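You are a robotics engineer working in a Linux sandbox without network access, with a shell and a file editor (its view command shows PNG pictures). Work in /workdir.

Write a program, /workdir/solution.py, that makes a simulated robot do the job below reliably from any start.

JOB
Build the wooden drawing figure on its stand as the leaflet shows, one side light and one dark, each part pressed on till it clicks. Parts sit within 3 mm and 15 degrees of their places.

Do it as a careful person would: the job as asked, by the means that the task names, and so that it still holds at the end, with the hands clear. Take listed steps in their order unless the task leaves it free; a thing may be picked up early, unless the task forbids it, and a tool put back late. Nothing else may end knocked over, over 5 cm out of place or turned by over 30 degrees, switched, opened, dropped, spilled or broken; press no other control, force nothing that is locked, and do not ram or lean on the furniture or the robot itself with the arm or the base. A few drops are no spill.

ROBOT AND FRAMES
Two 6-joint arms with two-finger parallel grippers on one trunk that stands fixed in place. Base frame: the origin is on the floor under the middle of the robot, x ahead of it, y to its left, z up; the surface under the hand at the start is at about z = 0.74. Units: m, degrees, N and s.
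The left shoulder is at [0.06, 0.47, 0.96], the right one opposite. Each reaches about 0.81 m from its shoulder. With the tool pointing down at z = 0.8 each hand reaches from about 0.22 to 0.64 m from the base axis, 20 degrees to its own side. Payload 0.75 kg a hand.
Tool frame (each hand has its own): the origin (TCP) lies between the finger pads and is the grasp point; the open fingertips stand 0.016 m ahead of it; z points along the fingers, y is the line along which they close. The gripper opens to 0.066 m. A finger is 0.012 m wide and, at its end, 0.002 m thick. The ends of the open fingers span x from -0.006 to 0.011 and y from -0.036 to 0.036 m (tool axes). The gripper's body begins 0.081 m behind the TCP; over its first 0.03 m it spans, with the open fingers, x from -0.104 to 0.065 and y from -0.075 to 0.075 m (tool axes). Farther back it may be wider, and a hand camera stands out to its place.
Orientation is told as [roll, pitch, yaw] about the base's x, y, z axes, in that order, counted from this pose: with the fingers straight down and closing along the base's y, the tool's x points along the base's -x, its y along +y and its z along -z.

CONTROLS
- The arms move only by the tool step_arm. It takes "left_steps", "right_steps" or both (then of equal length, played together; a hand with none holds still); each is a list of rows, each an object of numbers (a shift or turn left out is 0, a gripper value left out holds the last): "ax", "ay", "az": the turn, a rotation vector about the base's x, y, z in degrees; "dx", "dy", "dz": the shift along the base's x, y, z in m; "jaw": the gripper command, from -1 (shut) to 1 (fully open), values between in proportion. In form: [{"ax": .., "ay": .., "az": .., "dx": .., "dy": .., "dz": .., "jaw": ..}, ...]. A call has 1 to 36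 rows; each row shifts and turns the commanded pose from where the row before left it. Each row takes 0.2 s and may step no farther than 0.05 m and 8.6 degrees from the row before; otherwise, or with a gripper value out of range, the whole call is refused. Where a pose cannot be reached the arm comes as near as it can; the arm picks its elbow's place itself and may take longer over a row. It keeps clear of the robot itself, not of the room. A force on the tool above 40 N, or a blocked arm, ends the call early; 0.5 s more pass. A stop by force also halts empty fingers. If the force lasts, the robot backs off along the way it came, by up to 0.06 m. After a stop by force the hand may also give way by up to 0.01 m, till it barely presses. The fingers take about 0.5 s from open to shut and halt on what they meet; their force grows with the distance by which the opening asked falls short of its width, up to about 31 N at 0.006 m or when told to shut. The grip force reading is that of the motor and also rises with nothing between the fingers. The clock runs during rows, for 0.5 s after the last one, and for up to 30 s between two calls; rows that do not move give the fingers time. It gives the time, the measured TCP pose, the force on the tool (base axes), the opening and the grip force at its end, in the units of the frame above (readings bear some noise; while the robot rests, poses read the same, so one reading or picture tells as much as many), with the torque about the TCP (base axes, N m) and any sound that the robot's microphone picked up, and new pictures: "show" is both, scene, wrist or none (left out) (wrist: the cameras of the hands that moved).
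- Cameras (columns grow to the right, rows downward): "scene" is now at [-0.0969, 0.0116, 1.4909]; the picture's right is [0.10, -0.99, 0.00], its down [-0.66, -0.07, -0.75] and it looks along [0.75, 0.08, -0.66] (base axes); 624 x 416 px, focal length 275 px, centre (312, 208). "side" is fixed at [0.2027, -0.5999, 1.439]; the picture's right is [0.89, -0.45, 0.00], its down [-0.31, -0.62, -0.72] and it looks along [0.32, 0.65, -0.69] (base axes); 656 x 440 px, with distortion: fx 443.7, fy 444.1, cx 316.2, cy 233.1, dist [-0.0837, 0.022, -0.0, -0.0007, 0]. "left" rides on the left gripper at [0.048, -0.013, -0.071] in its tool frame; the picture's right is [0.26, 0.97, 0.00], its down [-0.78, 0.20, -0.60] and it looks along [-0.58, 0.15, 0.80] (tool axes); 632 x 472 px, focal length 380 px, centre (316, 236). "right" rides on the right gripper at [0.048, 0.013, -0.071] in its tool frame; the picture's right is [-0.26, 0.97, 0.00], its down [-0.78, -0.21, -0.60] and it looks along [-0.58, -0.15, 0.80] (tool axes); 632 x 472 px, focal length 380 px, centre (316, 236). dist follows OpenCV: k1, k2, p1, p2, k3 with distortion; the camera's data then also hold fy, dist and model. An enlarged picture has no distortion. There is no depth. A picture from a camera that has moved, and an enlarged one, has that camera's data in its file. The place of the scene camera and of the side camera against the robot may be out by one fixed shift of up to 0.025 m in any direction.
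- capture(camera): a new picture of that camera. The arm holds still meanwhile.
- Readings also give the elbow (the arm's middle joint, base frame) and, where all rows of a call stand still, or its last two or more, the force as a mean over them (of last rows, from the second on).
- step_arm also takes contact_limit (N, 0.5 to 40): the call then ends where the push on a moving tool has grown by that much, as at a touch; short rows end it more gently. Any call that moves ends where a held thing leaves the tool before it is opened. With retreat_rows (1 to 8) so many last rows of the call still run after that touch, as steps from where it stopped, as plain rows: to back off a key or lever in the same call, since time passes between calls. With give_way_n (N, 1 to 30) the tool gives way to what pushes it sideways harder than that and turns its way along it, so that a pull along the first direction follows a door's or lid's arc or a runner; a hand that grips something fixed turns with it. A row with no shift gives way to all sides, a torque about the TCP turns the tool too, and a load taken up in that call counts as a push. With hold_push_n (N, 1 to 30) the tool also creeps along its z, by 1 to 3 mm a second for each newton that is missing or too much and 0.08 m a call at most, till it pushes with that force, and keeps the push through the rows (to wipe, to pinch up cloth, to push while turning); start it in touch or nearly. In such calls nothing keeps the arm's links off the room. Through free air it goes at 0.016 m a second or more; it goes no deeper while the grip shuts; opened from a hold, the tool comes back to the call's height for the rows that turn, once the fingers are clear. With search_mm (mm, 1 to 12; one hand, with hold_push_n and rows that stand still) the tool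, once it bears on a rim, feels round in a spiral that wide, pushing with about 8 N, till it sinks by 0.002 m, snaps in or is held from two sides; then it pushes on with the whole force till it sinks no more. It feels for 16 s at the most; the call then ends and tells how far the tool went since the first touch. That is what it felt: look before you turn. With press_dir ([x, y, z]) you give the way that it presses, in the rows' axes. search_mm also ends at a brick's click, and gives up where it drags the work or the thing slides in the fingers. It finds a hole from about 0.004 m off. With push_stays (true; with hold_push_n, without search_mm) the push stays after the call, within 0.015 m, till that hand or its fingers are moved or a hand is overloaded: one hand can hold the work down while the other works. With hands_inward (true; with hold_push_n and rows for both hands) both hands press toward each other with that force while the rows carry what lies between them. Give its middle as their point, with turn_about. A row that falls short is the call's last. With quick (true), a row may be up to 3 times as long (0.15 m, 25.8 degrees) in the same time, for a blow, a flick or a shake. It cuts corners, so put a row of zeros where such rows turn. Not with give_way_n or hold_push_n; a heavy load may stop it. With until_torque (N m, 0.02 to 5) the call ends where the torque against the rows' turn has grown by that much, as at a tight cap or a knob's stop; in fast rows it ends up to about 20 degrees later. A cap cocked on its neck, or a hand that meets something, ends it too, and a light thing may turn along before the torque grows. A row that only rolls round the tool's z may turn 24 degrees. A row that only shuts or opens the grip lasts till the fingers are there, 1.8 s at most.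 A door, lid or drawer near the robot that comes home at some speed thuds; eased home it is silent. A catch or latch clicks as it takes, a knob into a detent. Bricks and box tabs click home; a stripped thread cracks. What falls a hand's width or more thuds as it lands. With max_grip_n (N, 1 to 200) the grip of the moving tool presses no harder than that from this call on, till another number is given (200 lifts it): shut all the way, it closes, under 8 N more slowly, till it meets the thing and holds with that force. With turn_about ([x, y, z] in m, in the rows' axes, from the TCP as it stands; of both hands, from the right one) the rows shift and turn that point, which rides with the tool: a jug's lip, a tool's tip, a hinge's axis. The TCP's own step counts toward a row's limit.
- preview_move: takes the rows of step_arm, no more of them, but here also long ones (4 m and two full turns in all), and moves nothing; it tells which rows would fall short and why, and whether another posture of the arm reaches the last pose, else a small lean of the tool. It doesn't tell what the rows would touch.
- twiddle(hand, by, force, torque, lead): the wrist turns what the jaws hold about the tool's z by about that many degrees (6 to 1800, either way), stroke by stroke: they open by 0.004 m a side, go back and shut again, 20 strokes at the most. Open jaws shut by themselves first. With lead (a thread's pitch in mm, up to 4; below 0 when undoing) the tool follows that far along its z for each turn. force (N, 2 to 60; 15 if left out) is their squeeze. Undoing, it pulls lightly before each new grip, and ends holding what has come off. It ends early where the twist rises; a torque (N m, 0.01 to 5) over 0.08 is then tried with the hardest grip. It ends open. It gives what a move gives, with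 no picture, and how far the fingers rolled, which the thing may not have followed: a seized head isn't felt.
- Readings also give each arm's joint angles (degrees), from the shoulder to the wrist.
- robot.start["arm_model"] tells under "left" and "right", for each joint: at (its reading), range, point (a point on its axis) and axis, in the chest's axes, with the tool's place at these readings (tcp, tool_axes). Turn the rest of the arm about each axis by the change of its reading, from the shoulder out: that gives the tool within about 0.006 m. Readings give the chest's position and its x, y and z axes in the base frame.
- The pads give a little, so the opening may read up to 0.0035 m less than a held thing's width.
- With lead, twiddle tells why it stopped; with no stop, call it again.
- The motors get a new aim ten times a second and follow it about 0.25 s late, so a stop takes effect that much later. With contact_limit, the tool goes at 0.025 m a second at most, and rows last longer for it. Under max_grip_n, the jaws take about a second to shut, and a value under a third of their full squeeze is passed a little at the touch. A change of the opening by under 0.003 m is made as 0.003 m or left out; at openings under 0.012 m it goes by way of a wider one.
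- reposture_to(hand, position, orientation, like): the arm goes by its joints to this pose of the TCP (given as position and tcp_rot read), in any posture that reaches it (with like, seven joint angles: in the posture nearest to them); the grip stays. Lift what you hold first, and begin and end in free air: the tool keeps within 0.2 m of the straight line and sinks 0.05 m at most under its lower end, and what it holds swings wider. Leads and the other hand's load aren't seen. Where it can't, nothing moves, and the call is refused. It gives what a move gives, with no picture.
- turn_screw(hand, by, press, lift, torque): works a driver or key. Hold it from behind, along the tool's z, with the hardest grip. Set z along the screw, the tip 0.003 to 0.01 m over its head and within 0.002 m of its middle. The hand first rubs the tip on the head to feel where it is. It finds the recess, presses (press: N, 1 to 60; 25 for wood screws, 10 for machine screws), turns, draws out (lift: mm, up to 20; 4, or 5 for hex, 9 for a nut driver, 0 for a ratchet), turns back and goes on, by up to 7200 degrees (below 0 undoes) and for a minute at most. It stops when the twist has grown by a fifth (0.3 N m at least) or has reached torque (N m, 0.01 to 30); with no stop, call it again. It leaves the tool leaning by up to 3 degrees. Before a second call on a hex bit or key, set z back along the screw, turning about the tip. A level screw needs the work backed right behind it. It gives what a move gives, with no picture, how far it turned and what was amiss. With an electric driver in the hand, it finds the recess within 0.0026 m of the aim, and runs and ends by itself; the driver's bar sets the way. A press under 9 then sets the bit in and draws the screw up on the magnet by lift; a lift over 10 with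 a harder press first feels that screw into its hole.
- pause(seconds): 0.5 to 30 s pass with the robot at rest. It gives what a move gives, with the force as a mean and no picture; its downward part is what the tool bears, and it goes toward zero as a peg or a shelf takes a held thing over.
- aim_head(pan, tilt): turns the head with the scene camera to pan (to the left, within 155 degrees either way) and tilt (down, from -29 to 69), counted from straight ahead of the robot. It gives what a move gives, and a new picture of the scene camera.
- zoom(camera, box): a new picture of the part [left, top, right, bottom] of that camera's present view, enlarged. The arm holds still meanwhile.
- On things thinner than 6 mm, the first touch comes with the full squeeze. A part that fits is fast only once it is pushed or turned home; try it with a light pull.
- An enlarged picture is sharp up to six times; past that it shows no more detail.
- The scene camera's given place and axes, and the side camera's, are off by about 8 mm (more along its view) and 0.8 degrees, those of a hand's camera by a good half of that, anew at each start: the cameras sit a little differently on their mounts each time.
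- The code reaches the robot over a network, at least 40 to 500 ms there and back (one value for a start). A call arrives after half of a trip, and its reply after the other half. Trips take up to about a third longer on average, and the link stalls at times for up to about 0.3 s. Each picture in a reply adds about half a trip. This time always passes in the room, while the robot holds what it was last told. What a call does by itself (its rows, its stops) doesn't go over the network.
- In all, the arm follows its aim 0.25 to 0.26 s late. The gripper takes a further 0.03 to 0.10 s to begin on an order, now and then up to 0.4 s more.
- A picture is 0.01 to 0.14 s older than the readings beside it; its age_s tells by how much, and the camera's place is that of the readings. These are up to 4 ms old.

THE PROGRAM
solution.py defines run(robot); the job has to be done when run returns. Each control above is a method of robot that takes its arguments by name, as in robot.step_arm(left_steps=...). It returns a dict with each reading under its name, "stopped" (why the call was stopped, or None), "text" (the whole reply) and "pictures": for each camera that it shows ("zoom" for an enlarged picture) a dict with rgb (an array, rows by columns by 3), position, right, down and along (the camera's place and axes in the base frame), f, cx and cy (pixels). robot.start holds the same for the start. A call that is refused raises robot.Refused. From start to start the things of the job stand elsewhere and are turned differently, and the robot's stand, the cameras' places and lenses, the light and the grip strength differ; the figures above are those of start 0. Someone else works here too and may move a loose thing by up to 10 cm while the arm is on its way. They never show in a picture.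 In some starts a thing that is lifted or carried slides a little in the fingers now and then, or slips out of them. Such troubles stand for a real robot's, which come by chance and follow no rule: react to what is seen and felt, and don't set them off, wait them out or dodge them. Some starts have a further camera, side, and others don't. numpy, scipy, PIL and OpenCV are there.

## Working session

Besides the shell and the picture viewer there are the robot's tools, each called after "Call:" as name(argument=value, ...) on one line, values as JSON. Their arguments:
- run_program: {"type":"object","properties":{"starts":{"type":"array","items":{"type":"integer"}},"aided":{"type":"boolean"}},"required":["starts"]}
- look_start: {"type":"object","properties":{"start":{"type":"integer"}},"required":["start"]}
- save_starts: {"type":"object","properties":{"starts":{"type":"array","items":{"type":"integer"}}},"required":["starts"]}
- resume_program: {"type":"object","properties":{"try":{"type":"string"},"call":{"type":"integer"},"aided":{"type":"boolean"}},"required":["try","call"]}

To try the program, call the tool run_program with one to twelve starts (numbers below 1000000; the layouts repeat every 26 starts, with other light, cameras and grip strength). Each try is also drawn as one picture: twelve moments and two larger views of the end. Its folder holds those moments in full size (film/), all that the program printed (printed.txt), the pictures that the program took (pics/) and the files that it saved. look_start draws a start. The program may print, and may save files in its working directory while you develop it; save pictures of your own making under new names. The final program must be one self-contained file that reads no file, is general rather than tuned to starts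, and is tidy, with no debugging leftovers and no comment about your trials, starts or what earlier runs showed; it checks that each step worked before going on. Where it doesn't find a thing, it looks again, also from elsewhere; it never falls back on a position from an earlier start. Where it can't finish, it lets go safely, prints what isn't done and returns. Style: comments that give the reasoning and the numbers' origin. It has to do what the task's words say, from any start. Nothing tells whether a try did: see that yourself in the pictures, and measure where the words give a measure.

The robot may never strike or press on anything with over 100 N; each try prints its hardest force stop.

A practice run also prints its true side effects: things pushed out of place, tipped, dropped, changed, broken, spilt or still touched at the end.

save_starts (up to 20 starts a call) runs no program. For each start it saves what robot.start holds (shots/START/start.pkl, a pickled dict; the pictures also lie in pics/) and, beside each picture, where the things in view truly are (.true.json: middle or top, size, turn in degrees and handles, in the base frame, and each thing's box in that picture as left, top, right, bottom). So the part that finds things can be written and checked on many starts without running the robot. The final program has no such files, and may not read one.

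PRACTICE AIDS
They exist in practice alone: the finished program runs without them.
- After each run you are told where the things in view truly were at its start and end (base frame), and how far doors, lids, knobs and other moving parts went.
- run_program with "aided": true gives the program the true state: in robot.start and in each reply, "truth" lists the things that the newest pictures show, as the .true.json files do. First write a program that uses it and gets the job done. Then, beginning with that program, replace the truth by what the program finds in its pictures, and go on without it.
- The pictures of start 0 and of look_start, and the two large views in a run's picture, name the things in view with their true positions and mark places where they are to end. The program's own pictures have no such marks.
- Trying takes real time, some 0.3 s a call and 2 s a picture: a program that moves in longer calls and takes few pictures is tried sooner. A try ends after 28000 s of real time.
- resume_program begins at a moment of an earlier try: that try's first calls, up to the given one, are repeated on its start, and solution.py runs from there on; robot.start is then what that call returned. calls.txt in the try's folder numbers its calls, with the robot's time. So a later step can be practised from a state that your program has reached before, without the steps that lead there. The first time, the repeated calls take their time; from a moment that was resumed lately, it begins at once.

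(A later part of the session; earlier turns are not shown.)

```bash
cd /workdir && cat src/f_plan.py
```

```text
# ---------------------------------------------------------------------------
# Choosing grips and ways
# ---------------------------------------------------------------------------

# Where each kind can be held: a point between the pads (mm), the bearings about its axis from which the
# hand may come (0: from +y, closing across x), and how poor a hold that is for pressing it on.
HOLDS = {
    "foot": [((0, -10, 8.5), (90, 270), 0.5), ((0, -12, 8.5), (0, 180), 0)],
    "shin": [((0, 0, 30), (0,), 0), ((0, 0, 42), (0,), 1), ((0, 0, 20), (0,), 0.5)],
    "thigh": [((0, 0, 32), (0,), 0), ((0, 0, 46), (0,), 1), ((0, 0, 22), (0,), 0.5)],
    "upper arm": [((0, 0, 26), (0,), 0), ((0, 0, 36), (0,), 0.7)],
    "forearm": [((0, 0, 21), (0,), 0), ((0, 0, 28), (0,), 0.7)],
    "hand": [((0, 0, 22), (0, 90), 0)],
    "head": [((0, 0, 29), (0,), 0)],
    "hips": [((0, 0, 13), (0, 90), 0)],
    "chest": [((0, 0, 28), (0, 180), 0), ((0, 0, 22), (0, 180), 0.5), ((0, 0, 50), (90, 270), 1)],
    "stand": [((0, 0, 140), range(0, 360, 15), 0)],
}
# How far the hand may lean from square to the part's axis, over its pin.
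LEANS = (-46, -40, -28, -15, 0, 10, 20, 28, 34, 40, 46, 60, 75, 90)
# The fingers come down this much wider than the part.
CLEARANCE = 13 * MM
# How far the fingertips reach past the point held. A foot is pressed on with less, to keep them above its sole.
OVERLAP, SHORT_OVERLAP = 9 * MM, 4.5 * MM

Grips = collections.namedtuple("Grips", "poses widths overlaps costs rough")
# One carry: the part's pose before and after it, the tool's pose on the part, and the part's width there.
Step = collections.namedtuple("Step", "cost arm start goal grip width rough final")


@functools.cache
def skin(name, spacing):
    """Points all over a thing's surface."""
    out = []
    for piece in SHAPES[name]:
        axes = [np.linspace(low, high, int((high - low) / spacing) + 2) for low, high in zip(piece.points.min(0), piece.points.max(0))]
        grid = np.stack(np.meshgrid(*axes), -1).reshape(-1, 3)
        heights = grid @ piece.planes[:, :3].T + piece.planes[:, 3]
        shell = np.abs(heights.max(1)) < 0.6 * spacing
        out.append((grid - piece.planes[heights.argmax(1), :3] * heights.max(1, keepdims=True))[shell])
    return np.vstack(out)


def grip_on(name, at, lean, flip, overlap=OVERLAP):
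    """The tool's pose on a part and the part's width there, or None if the hand doesn't fit.

    In the frame at, the fingers close along x and come from +y, leaning toward +z. Flip turns the hand over.
    """
    z, half, inner = np.array(FINGER)[[4, 2, 0]].T * MM
    along = -np.array([0, np.cos(lean * DEG), np.sin(lean * DEG)])
    T = at @ frame(along, np.cross((-1 if flip else 1, 0, 0), along)) @ shift(-PADS * MM, 0, overlap - z[-1])
    local = apply(inv(T), skin(name, 2 * MM))
    between = local[(local[:, 2] < z[-1]) & (np.abs(local[:, 0] - PADS * MM) < np.interp(local[:, 2], z, half))]
    left, right = ((side * between[:, 1] - np.interp(between[:, 2], z, inner)).max() for side in (1, -1))
    if left + right < STROKE - 3 * MM and min(piece.outside(local[::5]).min() for piece in HAND_BODY) > 10 * MM:
        return T @ shift(0, (left - right) / 2, 0), left + right, overlap
    return None


@functools.cache
def good_grips(name):
    """The grips that hold a part squarely, with their costs for pressing it on."""
    out = []
    for point, bearings, cost in HOLDS[kind_of(name)]:
        for bearing, lean, flip in itertools.product(bearings, LEANS, (False, True)):
            # A hand that leans little leaves the joint in view; unflipped, its own camera sees the joint too.
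            pressing = cost + ((lean - 20) / 30) ** 2 + 0.5 * flip if lean > -20 else np.inf
            if name == "stand":
                pressing = ((lean - 70) / 30) ** 2 if lean > 20 else np.inf
            for overlap, cost_on in [(OVERLAP, np.inf), (SHORT_OVERLAP, pressing)] if "foot" in name else [(OVERLAP, pressing)]:
                if grip := grip_on(name, shift(*np.multiply(point, MM)) @ rz(bearing * DEG), lean, flip, overlap):
                    out.append((*grip, cost_on, False))
    return out


def rough_grips(thing):
    """Grips from all around on a part as it lies. They only serve to fetch it from where no good one reaches."""
    point = apply(thing.T, np.multiply(HOLDS[kind_of(thing.name)][0][0], MM))
    found = [grip_on(thing.name, inv(thing.T) @ shift(*point) @ rz(yaw * DEG) @ rx(np.pi / 2), lean, flip)
             for yaw in range(0, 360, 15) for lean, flip in ((0, False), (28, False), (40, False), (40, True), (46, True), (53, True))]
    return [(*grip, np.inf, True) for grip in found if grip]


BODY_POINTS = np.vstack([piece.points for piece in HAND_BODY])


def on_robot(arm, T):
    """Whether the hand is where the robot won't let it go: at its own base or by the arm's column."""
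    points = np.vstack([BODY_POINTS[::2] * (1, 0, 1), np.multiply([(0, -25, 16), (0, 25, 16), (0, -75, -85), (0, 75, -85)], MM)])
    x, y, z = np.moveaxis(points @ np.swapaxes(T[..., :3, :3], -1, -2) + (T[..., None, :3, 3] - arm.shoulder), -1, 0)
    return ((x < 0.14) & (z < -0.118) | (x < 0.172) & (z < -0.18) | (np.hypot(x, y) < np.where(z < -0.07, 0.18, 0.13))).any(-1)


def strain(arm, T):
    """The cost of postures: none in the middle of the joints' ranges, endless beyond them."""
    q = arm.joints(T)
    spare = np.minimum(q - RANGES[:, 0], RANGES[:, 1] - q)
    # The tool lies up to 6 degrees from where it is read; the straighter the wrist, the more the rolls turn for that.
    spare[..., 3::2] = (spare[..., 3::2] + 7 * DEG) * np.sin(q[..., 4:5]) - 7 * DEG
    cost = 3 * (np.clip(1 - spare / (np.array([10, 10, 30, 15, 20, 15]) * DEG), 0, 1) ** 2).sum(-1)
    cost = np.where((spare < 0).any(-1), np.nan, cost)
    fair = ~np.isnan(cost)
    fair[fair] = ~on_robot(arm, T[fair])
    return np.where(fair, cost, np.inf)


def lowest(T, points):
    return (T[..., 2, :3] @ points.T).min(-1) + T[..., 2, 3]


class Obstacles:
    """What an arm has to keep clear of, as clouds of points, and the table."""

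    def __init__(self, board, things, clutter):
        self.board, self.things = board, list(things)
        pins = apply(board.T, [(u * MM, v * MM, z * MM) for u, v in BOARD_PINS for z in (2, 5, 8)])
        self.fine = np.vstack([pins] + [apply(thing.T, skin(thing.name, 3 * MM)) for thing in self.things])
        self.coarse = np.vstack([pins, clutter] + [apply(thing.T, skin(thing.name, 8 * MM)) for thing in self.things])

    def tips(self, T, opening):
        """How far the fingertips are above the floor, with the board counted 3 mm wider."""
        corners = np.zeros(np.shape(opening) + (4, 3)) + [((PADS + x) * MM, 0, FINGER[0][0] * MM) for x in (-5.5, 5.5) * 2]
        corners[..., 1] = np.multiply.outer(np.add(opening, 2 * MM) / 2, (1, 1, -1, -1))
        corners = corners @ np.swapaxes(T[..., :3, :3], -1, -2) + T[..., None, :3, 3]
        return (corners[..., 2] - np.where(self.board.inside(corners) > -3 * MM, FLOOR, TABLE)).min(-1)

    def backed_off(self, T, opening):
        """Poses drawn back along the fingers till the tips clear the floor, and by how much."""
        back = np.clip((0.5 * MM - self.tips(T, opening)) / np.maximum(-T[..., 2, 2], 0.05), 0, None)
        T = T.copy()
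        T[..., :3, 3] -= T[..., :3, 2] * back[..., None]
        return T, back

    def finger_room(self, T, opening):
        near = self.fine[np.abs(self.fine - T[:3, 3]).max(1) < 0.1]
        local = apply(inv(T), np.vstack([near, T[:3, 3] + 1]))
        return min(piece.outside(local).min() for piece in fingers(round(opening, 3)))

    def body_room(self, arm, T, more=()):
        """The least room around hand and forearm (and more pieces in the tool's frame) at one pose."""
        local = apply(inv(T), self.coarse)
        local = np.vstack([local[np.abs(local + (0.02, 0, 0.09)).max(1) < 0.2], np.ones(3)])
        pieces = [*HAND_BODY, *more]
        room = min(piece.outside(local).min() for piece in pieces)
        room = min(room, min(lowest(T, piece.points) for piece in pieces) - FLOOR)
        elbow, wrist, _ = arm.links(arm.joints(T, anyhow=True))
        high = self.coarse[self.coarse[:, 2] > min(wrist[2], elbow[2]) - 0.08] - wrist
        share = np.clip(high @ (elbow - wrist) / FORE ** 2, 0, 1)
        return min(room, np.linalg.norm(high - share[:, None] * (elbow - wrist), axis=1).min(initial=1) - 0.04)

    def crowding(self, arm, poses, opening, least=6 * MM):
        """The cost of how near the hand comes to things along these poses.

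        Fingertips are placed to a millimetre or two and may brush a loose part. The hand's body may be
        6 mm from where it is thought to be.
        """
        body = min(self.body_room(arm, T) for T in poses)
        if body < least:
            return np.inf
        finger = min(self.finger_room(T, opening) for T in poses)
        if finger < -2 * MM:
            return np.inf
        return (max(0, 4 * MM - finger) / (2 * MM)) ** 2 + (max(0, 20 * MM - body) / (7 * MM)) ** 2

    def reaching(self, arm, T, opening):
        """The cost of the room on the way in to a grip."""
        return self.crowding(arm, [T, T @ shift(0, 0, -0.02), hover(T, 0.04), lookout(T)], opening)

    def free_spots(self, thing, keep_off):
        """A few spots on either side where a part has most room on a flat floor, with their costs."""
        x, y = np.meshgrid(np.arange(0.30, 0.54, 0.015), np.arange(-0.40, 0.41, 0.015))
        spots = np.column_stack([x.ravel(), y.ravel(), np.zeros(x.size)])
        spots[:, 2] = self.board.floor(spots)
        size = np.linalg.norm(thing.points - thing.middle, axis=1).max()
        room = KDTree(self.coarse[self.coarse[:, 2] < FLOOR + 0.1, :2]).query(spots[:, :2])[0]
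        room = np.minimum(room, np.abs(self.board.inside(spots)) + 0.01) - size
        costs = (np.where(room > 3 * MM, (1 - ramp(room, 0, 0.035)) ** 2 * 3, np.inf)
                 + ((spots[:, 0] - 0.41) / 0.1) ** 2 + ((np.abs(spots[:, 1]) - 0.2) / 0.12) ** 2
                 + 20 * ramp(np.linalg.norm((spots - keep_off)[:, :2], axis=1) - size, 0.15, 0.06))
        chosen = []
        for side in (1, 1, 1, -1, -1, -1):
            best = np.where(side * spots[:, 1] > 0, costs, np.inf).argmin()
            if np.isfinite(costs[best]):
                chosen.append((spots[best], costs[best]))
            costs = np.where(np.linalg.norm(spots - spots[best], axis=1) < 0.05, np.inf, costs)
        return chosen

    def vantage(self, arm, point, ways, costs):
        """The hand's pose that shows a point best, with the camera at the end of one of these ways from it."""
        # The point is to show above the picture's middle, clear of the fingers.
        T = np.array([[frame(-way, np.cross(way, (0.6, 0.8, 0.01)), point + way) @ rz(roll * DEG) @ rx(-0.25)
                       for roll in range(0, 360, 15)] for way in ways]) @ inv(arm.camera)
        far = np.abs(arm.joints(T, anyhow=True) - arm.q) @ (0.3, 0.3, 0.3, 0.2, 0.2, 0.2)
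        around = self.coarse[np.linalg.norm(self.coarse - point, axis=1) > 0.03] - point

        def extra(index):
            way = ways[index[0]]
            aside = np.linalg.norm(around - np.clip(around @ way / (way @ way), 0, 1)[:, None] * way, axis=1).min()
            room = self.body_room(arm, T[index], fingers(STROKE))
            return 10 * ramp(aside, 0.025, 0.005) + 5 * ramp(room, 0.06, 0.025) if room > 0.025 else np.inf
        index = cheapest(strain(arm, T) + far + np.asarray(costs)[:, None], extra)[1]
        return T[index] if index else None

    def route(self, arm, goal):
        """Joint angles that lead from the arm's posture to the goal's, clear of everything; None if none do."""
        more = list(fingers(round(arm.opening, 3)))
        if arm.load:
            held = apply(arm.grip, arm.load.points) / MM
            more.append(Piece(held[ConvexHull(held).vertices], ""))
        ends = [arm.q, goal]
        rooms = [self.body_room(arm, arm.tool(q), more) for q in ends]
        spots = [arm.tool(q)[:3, 3] for q in ends]

        def clear(a, b):
            count = int(np.abs(b - a) @ (0.5, 0.5, 0.4, 0.2, 0.25, 0.12) / 0.02) + 2
            for T in arm.tool(np.linspace(a, b, count))[np.argsort(np.abs(np.arange(count) % 4 - 2), kind="stable")]:
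                # 25 mm of room are wanted on the way; near its ends only what these have.
                need = min([0.025] + [room - 2 * MM + 0.15 * max(0, np.linalg.norm(T[:3, 3] - at) - 0.06) for room, at in zip(rooms, spots)])
                if self.body_room(arm, T, more) < need or on_robot(arm, T):
                    return False
            return True

        stops = [shift(0, 0, up) @ arm.tool(q) @ shift(0, 0, -back) for q in ends for up, back in ((0.06, 0), (0.04, 0.07), (0.14, 0.04))]
        random = np.random.default_rng(0)
        stops += [shift(x, y * arm.side, z) @ rz(-arm.side * a) @ ry(b)
                  for x, y, z, a, b in random.uniform((0.22, 0.1, 0.9, -0.3, 2.0), (0.5, 0.45, 1.2, 1.5, 3.1), (14, 5))]
        nodes = np.array(ends + [q for q in arm.joints(np.array(stops)) if not np.isnan(q).any()])
        lengths = np.linalg.norm((nodes[:, None] - nodes) * (0.5, 0.5, 0.4, 0.15, 0.2, 0.08), axis=2) + 0.03
        checked = set()
        while True:
            before = dijkstra(lengths, indices=0, return_predecessors=True)[1]
            if before[1] < 0:
                return None
            chain = [1]
            while chain[0]:
                chain.insert(0, before[chain[0]])
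            for a, b in zip(chain, chain[1:]):
                if (a, b) not in checked and not clear(nodes[a], nodes[b]):
                    lengths[a, b] = lengths[b, a] = 0
                    break
                checked.add((a, b))
            else:
                return list(nodes[chain[1:]])


def lookout(T, back=0.075):
    """A pose short of T from which the camera has T's spot in view and the fingers don't hide it."""
    return T @ shift(0.15 * back, 0, -back)


def hover(T, up=0.03, back=0.0):
    return shift(0, 0, up) @ T @ shift(0, 0, -back)


def entry(T):
    """The pose from which a part is brought to its seat: clear of the figure, even if the arm is a centimetre off."""
    return hover(T, 0.028, 0.02)


def table_poses(arm, name, places, grips, obstacles):
    """The tool's poses for each place and grip, their costs, and the openings on the way there."""
    T = places[..., None, :, :] @ grips.poses
    opening = np.minimum(grips.widths + CLEARANCE, STROKE) + np.zeros(T.shape[:-2])
    down = -T[..., 2, 2]
    T, back = obstacles.backed_off(T, opening)
    # How far the tips still reach past the part's middle. Along a slim part, a leaning fingertip's corner counts, too.
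    corner = np.where(grips.rough | (kind_of(name) in ("foot", "head")), 2 * MM, 5 * MM)
    overlap = grips.overlaps - back + corner * np.minimum(np.abs(T[..., 2, 0]) / np.maximum(down, 0.05), 1)
    cost = np.full(back.shape, np.inf)
    fair = (overlap > 1.5 * MM) & (down > 0.05) & (lowest(T, BODY_POINTS) > FLOOR + 6 * MM)
    skew = np.arcsin(np.clip(T[fair][:, 2, 1], -1, 1))
    cost[fair] = (strain(arm, T[fair]) + np.minimum(strain(arm, lookout(T[fair])), 20) + (skew / (12 * DEG)) ** 2
                  + (np.clip(5.5 * MM - overlap[fair], 0, None) / (1.2 * MM)) ** 2)
    return T, cost, opening


def cheapest(guesses, extra, limit=60):
    """Goes through options by their first costs, adding the extra cost of each, till none can be cheaper.

    Gives the best total and its index.
    """
    best = np.inf, None
    for flat in np.argsort(guesses, axis=None)[:limit]:
        index = np.unravel_index(flat, guesses.shape)
        if guesses[index] >= best[0] - 0.2:
            break
        total = guesses[index] + extra(index)
        if total < best[0]:
            best = total, index
    return best


def seat_costs(arm, name, T, holds):
    """The first costs of pressing a part on from these tool poses, given those of the holds."""
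    cost = holds + np.where(lowest(T, BODY_POINTS) < FLOOR + 6 * MM, np.inf, 0)
    fair = np.isfinite(cost)
    cost[fair] += strain(arm, T[fair]) + strain(arm, entry(T[fair]))
    if name != "stand":
        # From its own side of the figure, a hand leaves the joint in view of the head and of the other
        # hand. From the other side it would have to reach past the rod.
        side = ("light" in name) - ("dark" in name) or arm.side
        across = side * unit(T[..., :2, 2])[..., 1]
        cost += np.where(across > 0.3, np.inf, 1.5 * (1 + across) + 2 * (side != arm.side))
    return cost


def best_seat(arm, T, costs, width, obstacles, room):
    """The least cost of pressing a part on from one of these tool poses, with that much room, and its index."""
    opening = min(width + 5 * MM, STROKE)
    return cheapest(costs, lambda index: 2 * obstacles.crowding(arm, [T[index], entry(T[index])], opening, room), 12)


class Planner:
    """Plans how one part gets to one of its goals: at once, or by way of a spot where it is taken anew.

    The obstacles are those of now, and later those that there will be when it is taken anew.
    """

    def __init__(self, arms, thing, goals, obstacles, spent, later, rough):
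        self.arms, self.thing, self.obstacles, self.later, self.spent = arms, thing, obstacles, later, spent
        self.name, self.turns = thing.name, symmetries(thing.name)
        # Of the poses that look alike, the one with y uppermost comes first, as it does among the rests.
        self.starts = max(thing.T @ self.turns, key=lambda T: T[2, 1]) @ self.turns
        lying = Thing(self.name, self.starts[0])
        self.grips = Grips(*map(np.array, zip(*good_grips(self.name), *(rough_grips(lying) if rough else []))))
        self.goals = (goals[:, None] @ self.turns).reshape(-1, 4, 4)
        self.takes, self.seats = {}, {}
        for arm in arms:
            T, cost, opening = table_poses(arm, self.name, self.starts, self.grips, obstacles)
            for side, failed in spent[self.name]:
                # Grips like one that has failed cost more.
                cost = cost + 4 * (side == arm.name) * ramp(np.einsum("...ij,ij", T[..., :3, :3], failed[:3, :3]), 2.5, 3)
            self.takes[arm] = T, cost, opening
            T = self.goals[:, None] @ self.grips.poses
            self.seats[arm] = T, seat_costs(arm, self.name, T, self.grips.costs)
        self.seat = functools.cache(self.seat)
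        self.take = functools.cache(self.take)

    def seat(self, arm, k):
        """The cost of pressing the part on with this grip, and the goal for it."""
        T, cost = self.seats[arm]
        total, index = best_seat(arm, T[:, k], cost[:, k], self.grips.widths[k], self.later, 12 * MM)
        return total, self.goals[index] if index else None

    def take(self, arm, j, k):
        T, _, opening = self.takes[arm]
        return self.obstacles.reaching(arm, T[j, k], opening[j, k])

    def step(self, cost, arm, j, k, goal, final):
        return Step(cost, arm, self.starts[j], goal, self.grips.poses[k], self.grips.widths[k], self.grips.rough[k], final)

    def direct(self):
        """The best step that takes the part straight to its goal, or None."""
        steps = []
        for arm in self.arms:
            least = self.seats[arm][1].min(0)

            def extra(index):
                seat = self.seat(arm, index[1])[0] - least[index[1]]
                return seat if np.isinf(seat) else seat + self.take(arm, *index)
            total, index = cheapest(self.takes[arm][1] + least, extra, 150)
            if index:
                steps.append(self.step(total, arm, *index, self.seat(arm, index[1])[1], True))
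        return min(steps, key=lambda step: step.cost, default=None)

    def by_way_of(self, places, costs):
        """The best step that puts the part down at one of these places, or None.

        Places from which it can't go straight on cost about as much as two more carries.
        """
        places = places[:, None] @ (self.turns[:1] if kind_of(self.name) in ROUND else self.turns)
        there = {arm: table_poses(arm, self.name, places, self.grips, self.obstacles) for arm in self.arms}
        ahead = np.stack([there[arm][1] + [self.seat(arm, k)[0] if np.isfinite(cost).any() else np.inf
                                           for k, cost in enumerate(np.moveaxis(there[arm][1], 2, 0))] for arm in self.arms], 1)
        least = np.minimum(ahead.min((1, 2, 3)), 25)

        @functools.cache
        def go_on(p):
            def extra(index):
                T, _, opening = there[self.arms[index[0]]]
                return self.later.reaching(self.arms[index[0]], T[p][index[1:]], opening[p][index[1:]])
            return min(cheapest(ahead[p], extra, 8)[0], 25) - least[p]

        # A rough hold may leave the part anyhow between the fingers, so it is only put down as it lay.
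        rough = self.grips.rough * np.where(places[..., 2, :3] @ self.starts[0, 2, :3] < 0.8, 1000, 4)[..., None]
        steps = []
        for arm in self.arms:
            cost, (put, put_cost, opening) = self.takes[arm][1], there[arm]
            usable = np.isfinite(put_cost).any((0, 1))
            first, best = np.full(cost.shape[1], np.inf), {}
            for flat in np.argsort(np.where(usable, cost, np.inf), axis=None)[:200]:
                j, k = np.unravel_index(flat, cost.shape)
                if usable[k] and np.isfinite(cost[j, k]) and k not in best and np.isfinite(self.take(arm, j, k)):
                    first[k], best[k] = cost[j, k] + self.take(arm, j, k), j

            def extra(index):
                return go_on(index[0]) + self.obstacles.reaching(arm, put[index], opening[index])
            total, index = cheapest(first + put_cost + rough + (costs + least)[:, None, None], extra, 200)
            if index:
                p, j, k = index
                steps.append(self.step(total, arm, best[k], k, places[p, j], False))
        return min(steps, key=lambda step: step.cost, default=None)
```

```bash
cd /workdir && cat src/g_cell.py src/h_job.py
```

```text
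# ---------------------------------------------------------------------------
# Seeing and moving among the things
# ---------------------------------------------------------------------------

class Setback(Exception):
    """A step didn't work; the message says what was seen or felt."""


def log(*words):
    pass


class Cell:
    """The robot and what it knows of the table.

    Things are kept in one frame, that of the scene camera's survey. Each hand picture tells anew where
    that hand is in it, so that the arms' own errors drop out.
    """

    def __init__(self, robot):
        self.robot = robot
        self.arms = [Arm(robot, "left"), Arm(robot, "right")]
        # The things by name, and the names of those that are in their places, the stand first.
        self.things, self.built = {}, []
        self.board, self.clutter, self.hints = None, np.zeros((0, 3)), np.zeros((0, 3))
        self.scene, self.scene_fix = None, np.eye(4)
        self.spent, self.moved = collections.defaultdict(list), set()
        self.random = np.random.default_rng(0)

    @property
    def figure(self):
        return [self.things[name] for name in self.built]

    @property
    def loose(self):
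        return [thing for thing in self.things.values() if thing not in self.figure]

    @property
    def missing(self):
        return [name for name in SHAPES if name not in [*self.things, *(arm.load.name for arm in self.arms if arm.load)]]

    def figure_slack(self, shifts, turns):
        """The stand slides on the board under a push of some 5 N, with all that is on it."""
        return Slack(self.figure, self.things["stand"].T, (shifts, shifts, 0.3), (0.1, 0.1, turns))

    def obstacles(self, *but):
        """What stands on the table. An arm that is left out has the other arm in its way, too."""
        others = [other.cloud() for other in self.arms if other not in but and any(arm in but for arm in self.arms)]
        return Obstacles(self.board, [thing for thing in self.things.values() if thing not in but],
                         np.vstack([self.clutter, *others]))

    def other(self, arm):
        return self.arms[arm is self.arms[0]]

    def home(self, arm):
        """A pose that leaves the whole table in the scene camera's view and the other arm free."""
        return shift(*arm.shoulder + (0.22, 0.04 * arm.side, 0.1)) @ ry(np.pi)

    def travel(self, arm, T, pace=1.0):
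        """Takes a hand to T through free air, after the other one has gone home."""
        self.park(self.other(arm))
        self.go(arm, T, pace)

    def park(self, arm):
        if gap(arm.where(), self.home(arm))[0] > 0.05:
            self.go(arm, self.home(arm))

    def go(self, arm, T, pace=1.0):
        route = self.obstacles(arm).route(arm, arm.joints(T, anyhow=True))
        if route is None:
            raise Setback(f"the {arm.name} arm has no clear way")
        path, before = [], arm.q
        for q in route:
            q = arm.joints(arm.reading(arm.tool(q)), anyhow=True)
            # A row at rest keeps the trailing arm from cutting the corner.
            path += [q + arm.lag(q, np.sign(q - before))] * 2
            before = q
        arm.bias = np.zeros(3)
        self.checked(arm.drive(path, pace))

    def checked(self, reply):
        if reply["stopped"]:
            raise Setback(f"a move was stopped: {reply['stopped']}")

    def calibrate(self, arm, picture):
        """Finds where a hand's camera sits from the fingertips in its picture. Tells whether these showed."""
        view = View(picture)
        view.T = arm.mount.copy()
        tips = Thing("fingertips", np.eye(4), fingers(round(arm.opening, 4), 4))
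        fit([view], [tips], [Slack([view], view.T, (3, 3, 5), 0.3)], (9, 7, 5, 4, 3, 2, 1, 0.7))
        log("calibrated", arm.name, tips.score, (view.T[:3, 3] - arm.mount[:3, 3]) / MM)
        if tips.score > 0.35:
            arm.camera = view.T
        return tips.score > 0.35

    def scene_view(self, box):
        view = View(self.robot.zoom(camera="scene", box=[float(edge) for edge in box])["pictures"]["zoom"])
        view.T = self.scene_fix @ view.T
        return view

    def scene_zoom(self, point, times=6):
        """An enlarged scene picture around a point."""
        size = self.scene.size / times
        corner = np.clip(self.scene.project(apply(inv(self.scene_fix), point))[0] - size / 2, 0, self.scene.size - size)
        return self.scene_view([*corner, *corner + size])

    def scene_tiles(self):
        """Enlarged scene pictures that cover the table, at about 1.5 pixels a millimetre."""
        size, views = self.scene.size / 5.2, []
        x, y = np.meshgrid(*(np.linspace(low, high, 30) for low, high in AREA + [[0.02, -0.02], [0.04, -0.04]]))
        pixels = self.scene.project(np.column_stack([x.ravel(), y.ravel(), np.full(x.size, FLOOR)]))[0]

        def corners(values, span, limit):
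            low, high = max(values.min(), 0), min(values.max(), limit)
            return np.clip(np.linspace(low, high - span, int(np.ceil((high - low) / span / 0.97))), 0, limit - span)

        for top in corners(pixels[:, 1], size[1], self.scene.size[1]):
            band = pixels[(pixels[:, 1] >= top) & (pixels[:, 1] <= top + size[1])]
            views += [self.scene_view([left, top, left + size[0], top + size[1]])
                      for left in corners(band[:, 0], size[0], self.scene.size[0])]
        return views

    def begin(self):
        """Measures the cameras, finds board and parts, and brings the survey's frame onto the arms'."""
        firsts = [(arm, arm.T, self.robot.start["pictures"][arm.name]) for arm in self.arms]
        for arm, T, picture in firsts:
            self.calibrate(arm, picture)
            arm.anchor(arm.joints(self.home(arm)))
        self.scene = View(self.robot.aim_head(pan=0, tilt=50)["pictures"]["scene"])
        views = self.scene_tiles()
        self.board = TopView(views).find_board()
        if self.board is None:
            raise Setback("the kit's board is not in sight")
        before = views[0].T
        level(views, self.board)
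        self.scene_fix = views[0].T @ inv(before)
        self.survey(views)
        offsets = []
        for arm, T, picture in firsts:
            view, hand, shown = self.look(arm, 0.06, picture)
            if len(shown) > 2:
                offsets.append(arm.off * (1, 1, 0))
                if self.missing:
                    self.take_stock(TopView([view], [hand]))
            arm.note_pose(arm.tool(arm.aim))
        if offsets:
            back = shift(*-np.mean(offsets, axis=0))
            for thing in [self.board, *self.things.values()]:
                thing.T = back @ thing.T
            self.clutter, self.scene_fix = apply(back, self.clutter), back @ self.scene_fix
            for arm in self.arms:
                arm.off = apply(back, arm.off)
        if self.missing:
            self.seek(self.missing)

    def take_stock(self, top):
        """Checks the loose things against a view from above, and seeks all others in what is left over."""
        sure = self.figure
        shows = top.seen & (sum((top.cover(thing) for thing in sure), np.zeros(top.seen.shape)) == 0)
        unseen, doubtful = [], []
        for thing in [thing for thing in self.things.values() if thing not in sure]:
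            mask, T = top.cover(thing) > 0, thing.T
            if shows[mask].sum() <= 0.75 * mask.sum():
                unseen.append(thing)
            elif top.judge(thing, self.board, [other for other in self.things.values() if other is not thing], (3, 2, 1.5, 1)) > 1.5:
                sure = sure + [thing]
            else:
                thing.T = T
                doubtful.append(thing)
        held = [arm.load for arm in self.arms if arm.load]
        found = top.find([name for name in SHAPES if name not in [thing.name for thing in sure + held]], self.board, sure + unseen)
        for thing in unseen:
            # A thing that is believed to lie out of view only gives way to a clear find.
            if thing.name in found and found[thing.name].merit < max(1.5, thing.merit - 0.1):
                del found[thing.name]
        for thing in doubtful:
            if top.likeness(thing) < 0.3 or any(np.linalg.norm(other.centre - thing.centre) < 0.012 for other in found.values()):
                del self.things[thing.name]
        self.things.update(found)
        log("stock", "doubtful", [t.name for t in doubtful], *[f"{n}:{t.merit:.2f}" for n, t in found.items()], "MISSING", self.missing)

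    def follow_figure(self, views):
        """Fits the figure to the scene camera's pictures, in case it has been pushed."""
        start, tried = [thing.T for thing in self.figure], []
        views = [view for view in views if np.linalg.norm(view.project(self.figure[-1].centre)[0] / view.size - 0.5) < 1.2]
        for yaw in (None, 0, 15, -15, 35, -35):
            for thing, T in zip(self.figure, start):
                thing.T = T
            if yaw is not None:
                slack = self.figure_slack(10, 10)
                slack.move(np.r_[0, 0, 0, 0, 0, yaw * DEG])
                at = self.figure[0].centre
                whole = self.scene_zoom(at, 3)
                pixel = whole.project(at + search(whole, self.figure, [], 0.11))[0]
                slack.move(np.r_[(whole.on_plane(pixel, at[2]) - at) @ slack.hinge[:3, :3], 0, 0, 0])
            fit(views, self.figure, [self.figure_slack(5, 8)], (6, 4, 3, 2, 1.5, 1), self.loose)
            score = np.average([thing.score for thing in self.figure], weights=[thing.seen + 1 for thing in self.figure])
            tried.append((score, [thing.T for thing in self.figure]))
            log("figure", yaw, score, self.figure[0].T[:3, 3] / MM, rotvec(self.figure[0].T) / DEG)
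            if score > 0.6:
                break
        score, poses = max(tried, key=lambda entry: entry[0])
        for thing, T in zip(self.figure, poses if score > 0.4 else start):
            thing.T = T

    def survey(self, views=None):
        """Takes stock with the scene camera. Notes where missing parts may be: unexplained wood, or behind the figure."""
        if not views:
            for arm in self.arms:
                self.park(arm)
        top = TopView(views or self.scene_tiles())
        if self.figure:
            self.follow_figure(top.views)
        self.take_stock(top)
        self.clutter = top.clutter(self.board, self.things.values())
        left = top.wood > 0.5
        for thing in self.loose:
            left &= cv2.dilate(top.cover(thing), np.ones((7, 7))) == 0
        self.hints = top.grid[left & (self.board.inside(top.grid) > -0.1)][::20]

    def seek(self, names):
        """Looks for things from close above, all over the table, the likeliest spots first."""
        spots = np.array([(x, y, FLOOR) for x in (0.34, 0.57) for y in (-0.38, -0.19, 0, 0.19, 0.38)])
        spots[:, :2] += self.random.uniform(-0.03, 0.03, (len(spots), 2))
        ways = np.array([(x, y, z) for x in (-0.14, -0.07, 0) for y in (-0.08, 0, 0.08) for z in (0.24, 0.3)])
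        while len(spots) and set(names) & set(self.missing):
            near = np.linalg.norm(spots[:, None] - self.hints, axis=2) < 0.13
            best = near.sum(1).argmax()
            arm = self.arms[int(spots[best, 1] < 0)]
            T = self.obstacles().vantage(arm, spots[best], ways, 15 * np.linalg.norm(ways[:, :2], axis=1))
            spots, self.hints = np.delete(spots, best, 0), self.hints[~near[best]]
            if T is not None:
                self.travel(arm, T)
                view, hand, _ = self.look(arm, 0.03)
                self.take_stock(TopView([view], [hand]))

    def hand_view(self, arm, picture=None):
        """A picture from a hand, and that hand as a thing, both where the hand is believed to be."""
        view = View(picture or self.robot.capture(camera=arm.name)["pictures"][arm.name])
        arm.note_pose(view.T @ inv(arm.mount))
        hand = Thing("hand", arm.where(), fingers(round(arm.opening, 3)))
        view.T = hand.T @ arm.camera
        return view, hand

    def look(self, arm, reach, picture=None):
        """Finds a hand's place, and that of the things near it, from its picture.

        The hand may be off by about reach. Gives the picture's view, the hand, and the things that showed.
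        """
        view, hand = self.hand_view(arm, picture)
        screens = [hand] + ([Thing(arm.load.name, hand.T @ arm.grip)] if arm.load else [])
        rig = [view, *screens]
        things = [thing for thing in self.things.values() if view.holds(view.project(thing.centre)[0], -20)
                  and 0.03 < view.project(thing.centre)[1] < view.T[2, 3] - TABLE + 0.25]
        before = {thing: thing.T for thing in things + self.figure}
        slack = Slack(rig, hand.T, max(2, reach / MM / 3), 2.5 if reach else 1)
        if reach:
            slack.move(np.r_[-search(view, things, [], reach) @ hand.T[:3, :3], 0, 0, 0])
            fit([view], things + [self.board], [slack], (10, 8, 6, 5, 4, 3), screens)
        # Board, figure and parts share out what they disagree.
        free = [lying_slack(thing, 2.5, 5) for thing in things if thing not in self.figure]
        free.append(Slack([self.board], self.board.T, (1.5, 1.5, 0.01), (0.001, 0.001, 0.2)))
        if self.figure:
            free.append(self.figure_slack(1.5, 1))
        fit([view], things + [self.board], [slack] + free, (4, 3, 2, 1.5, 1) if reach else (3, 2, 1.5, 1), screens)
        shown = [thing for thing in things if thing.score > 0.45]
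        kept = shown + (self.figure if set(self.figure) & set(shown) else [])
        for thing, T in before.items():
            if thing not in kept:
                thing.T = T
            elif thing not in self.figure:
                self.board.bear(thing, view.T[:3, 3])
        if shown:
            arm.seen_at(hand.T)
        log("look", arm.name, view, things + [self.board], screens, arm.off / MM, rotvec(arm.askew) / DEG)
        return view, hand, shown
# ---------------------------------------------------------------------------
# What to carry where
# ---------------------------------------------------------------------------

# The stand's turn: toes toward the robot, the light side at the left arm.
FACING = rz(-np.pi / 2)
# What one more carry costs, against the costs of grips.
CARRY = 6


class Foreman(Cell):
    """Chooses the next carry."""

    chosen_site = None

    @property
    def site(self):
        """The stand's pose under the figure."""
        return self.things["stand"].T if self.built else self.chosen_site

    def choose_site(self):
        """Where the stand is to be: on a flat floor, between the arms, with few parts to clear away."""
        stand = self.things["stand"]
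        spots = np.array([(x, y, 0) for x in np.arange(0.36, 0.53, 0.01) for y in np.arange(-0.1, 0.11, 0.01)] + [stand.T[:3, 3]])
        spots[:, 2] = self.board.floor(spots)
        pins = KDTree(apply(self.board.T, [(u * MM, v * MM, 0) for u, v in BOARD_PINS])).query(spots)[0]
        inside = self.board.inside(spots)
        costs = ((spots[:, 0] - 0.43) / 0.04) ** 2 + (spots[:, 1] / 0.04) ** 2
        for thing in self.loose:
            costs += CARRY * (self.distance(thing, spots) < 0.063)
        fair = np.where((pins > 0.065) & ((inside > 0.05) | (inside < -0.068)), costs, np.inf)[:-1]
        askew = gap(stand.T, FACING)[1]
        if askew < 15 * DEG and stand.T[2, 2] > np.cos(3 * DEG) and not -0.056 < inside[-1] < 0.04 and costs[-1] < fair.min() + CARRY:
            return stand.T
        return shift(*spots[fair.argmin()]) @ FACING

    def distance(self, thing, spots):
        return KDTree(apply(thing.T, skin(thing.name, 8 * MM))[:, :2]).query(spots[..., :2])[0]

    def planner(self, name, ahead=False, rough=False):
        """The planner for a part. Ahead: with the figure as it will be at that part's turn."""
        thing, coming = self.things[name], ORDER[len(self.built):ORDER.index(name)]
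        now = later = self.obstacles(thing)
        if coming:
            things = [other for other in now.things if other.name not in coming]
            later = Obstacles(self.board, things + [Thing(n, self.site @ seat_of(n)) for n in coming], self.clutter)
        return Planner(self.arms, thing, (self.site @ seat_of(name))[None], later if ahead else now, self.spent, later, rough)

    def detour(self, name):
        """The best step that puts a thing down somewhere better."""
        plan, kind = self.planner(name, rough=name != "stand"), kind_of(name)
        if name == "stand":
            spots, ways, yaws = [(self.site[:3, 3], 0)], [np.eye(4)], range(0, 360, 30)
        else:
            # Slim parts would topple if they were stood up.
            spots = plan.obstacles.free_spots(plan.thing, self.site[:3, 3])
            ways, yaws = RESTS[name][:None if kind in ("foot", "hips", "chest") else -1], range(0, 360, 30)
        options = [(shift(*spot) @ rz(yaw * DEG) @ way, cost + (2 if kind == "chest" and way[2, 2] > 0.9 else 0))
                   for spot, cost in spots for way in ways for yaw in yaws]
        return plan.by_way_of(*map(np.array, zip(*options))) if options else None

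    def next_step(self, name):
        """The next carry toward getting a thing to its place: which thing, and how."""
        if name == "stand":
            for thing in self.loose:
                if self.distance(thing, self.site[:3, 3]) < 0.063 and (step := self.detour(thing.name)):
                    return thing.name, step
        step = self.planner(name).direct()
        if step and step.cost < CARRY + 2:
            return name, step
        options = [(step.cost, name, step)] if step else []
        if step := self.detour(name):
            options.append((step.cost + CARRY, name, step))
        if min([option[0] for option in options], default=np.inf) > 25:
            options += self.clearings(name)
        if not options:
            raise Setback(f"no hand can take the {name}")
        return min(options, key=lambda option: option[0])[1:]

    def clearings(self, name):
        """Carries that take another part out of this one's way, with the cost of the whole."""
        thing, options = self.things[name], []
        goal = apply(self.site @ seat_of(name), thing.middle)
        near = {other.name: min(np.linalg.norm(other.centre - at) for at in (thing.centre, goal))
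                for other in self.loose if other is not thing}
        for other in sorted((other for other in near if near[other] < 0.16), key=near.get)[:5]:
            kept = self.things.pop(other)
            step = self.planner(name).direct()
            rest = step.cost if step else CARRY + step.cost if (step := self.detour(name)) else np.inf
            self.things[other] = kept
            if rest < 25 and (step := self.detour(other)):
                options.append((rest + CARRY + min(step.cost, 10), other, step))
                break
        return options

    def hemmed_in(self):
        """A loose part that the growing figure would put out of the hands' reach, and a carry that takes it away."""
        for thing in self.loose:
            if self.distance(thing, self.site[:3, 3]) < 0.16 and thing.name not in self.moved:
                step = self.planner(thing.name, ahead=True).direct()
                if (step is None or step.cost > 2 * CARRY) and (step := self.detour(thing.name)):
                    return thing.name, step
                self.moved.add(thing.name)
        return None, None
```

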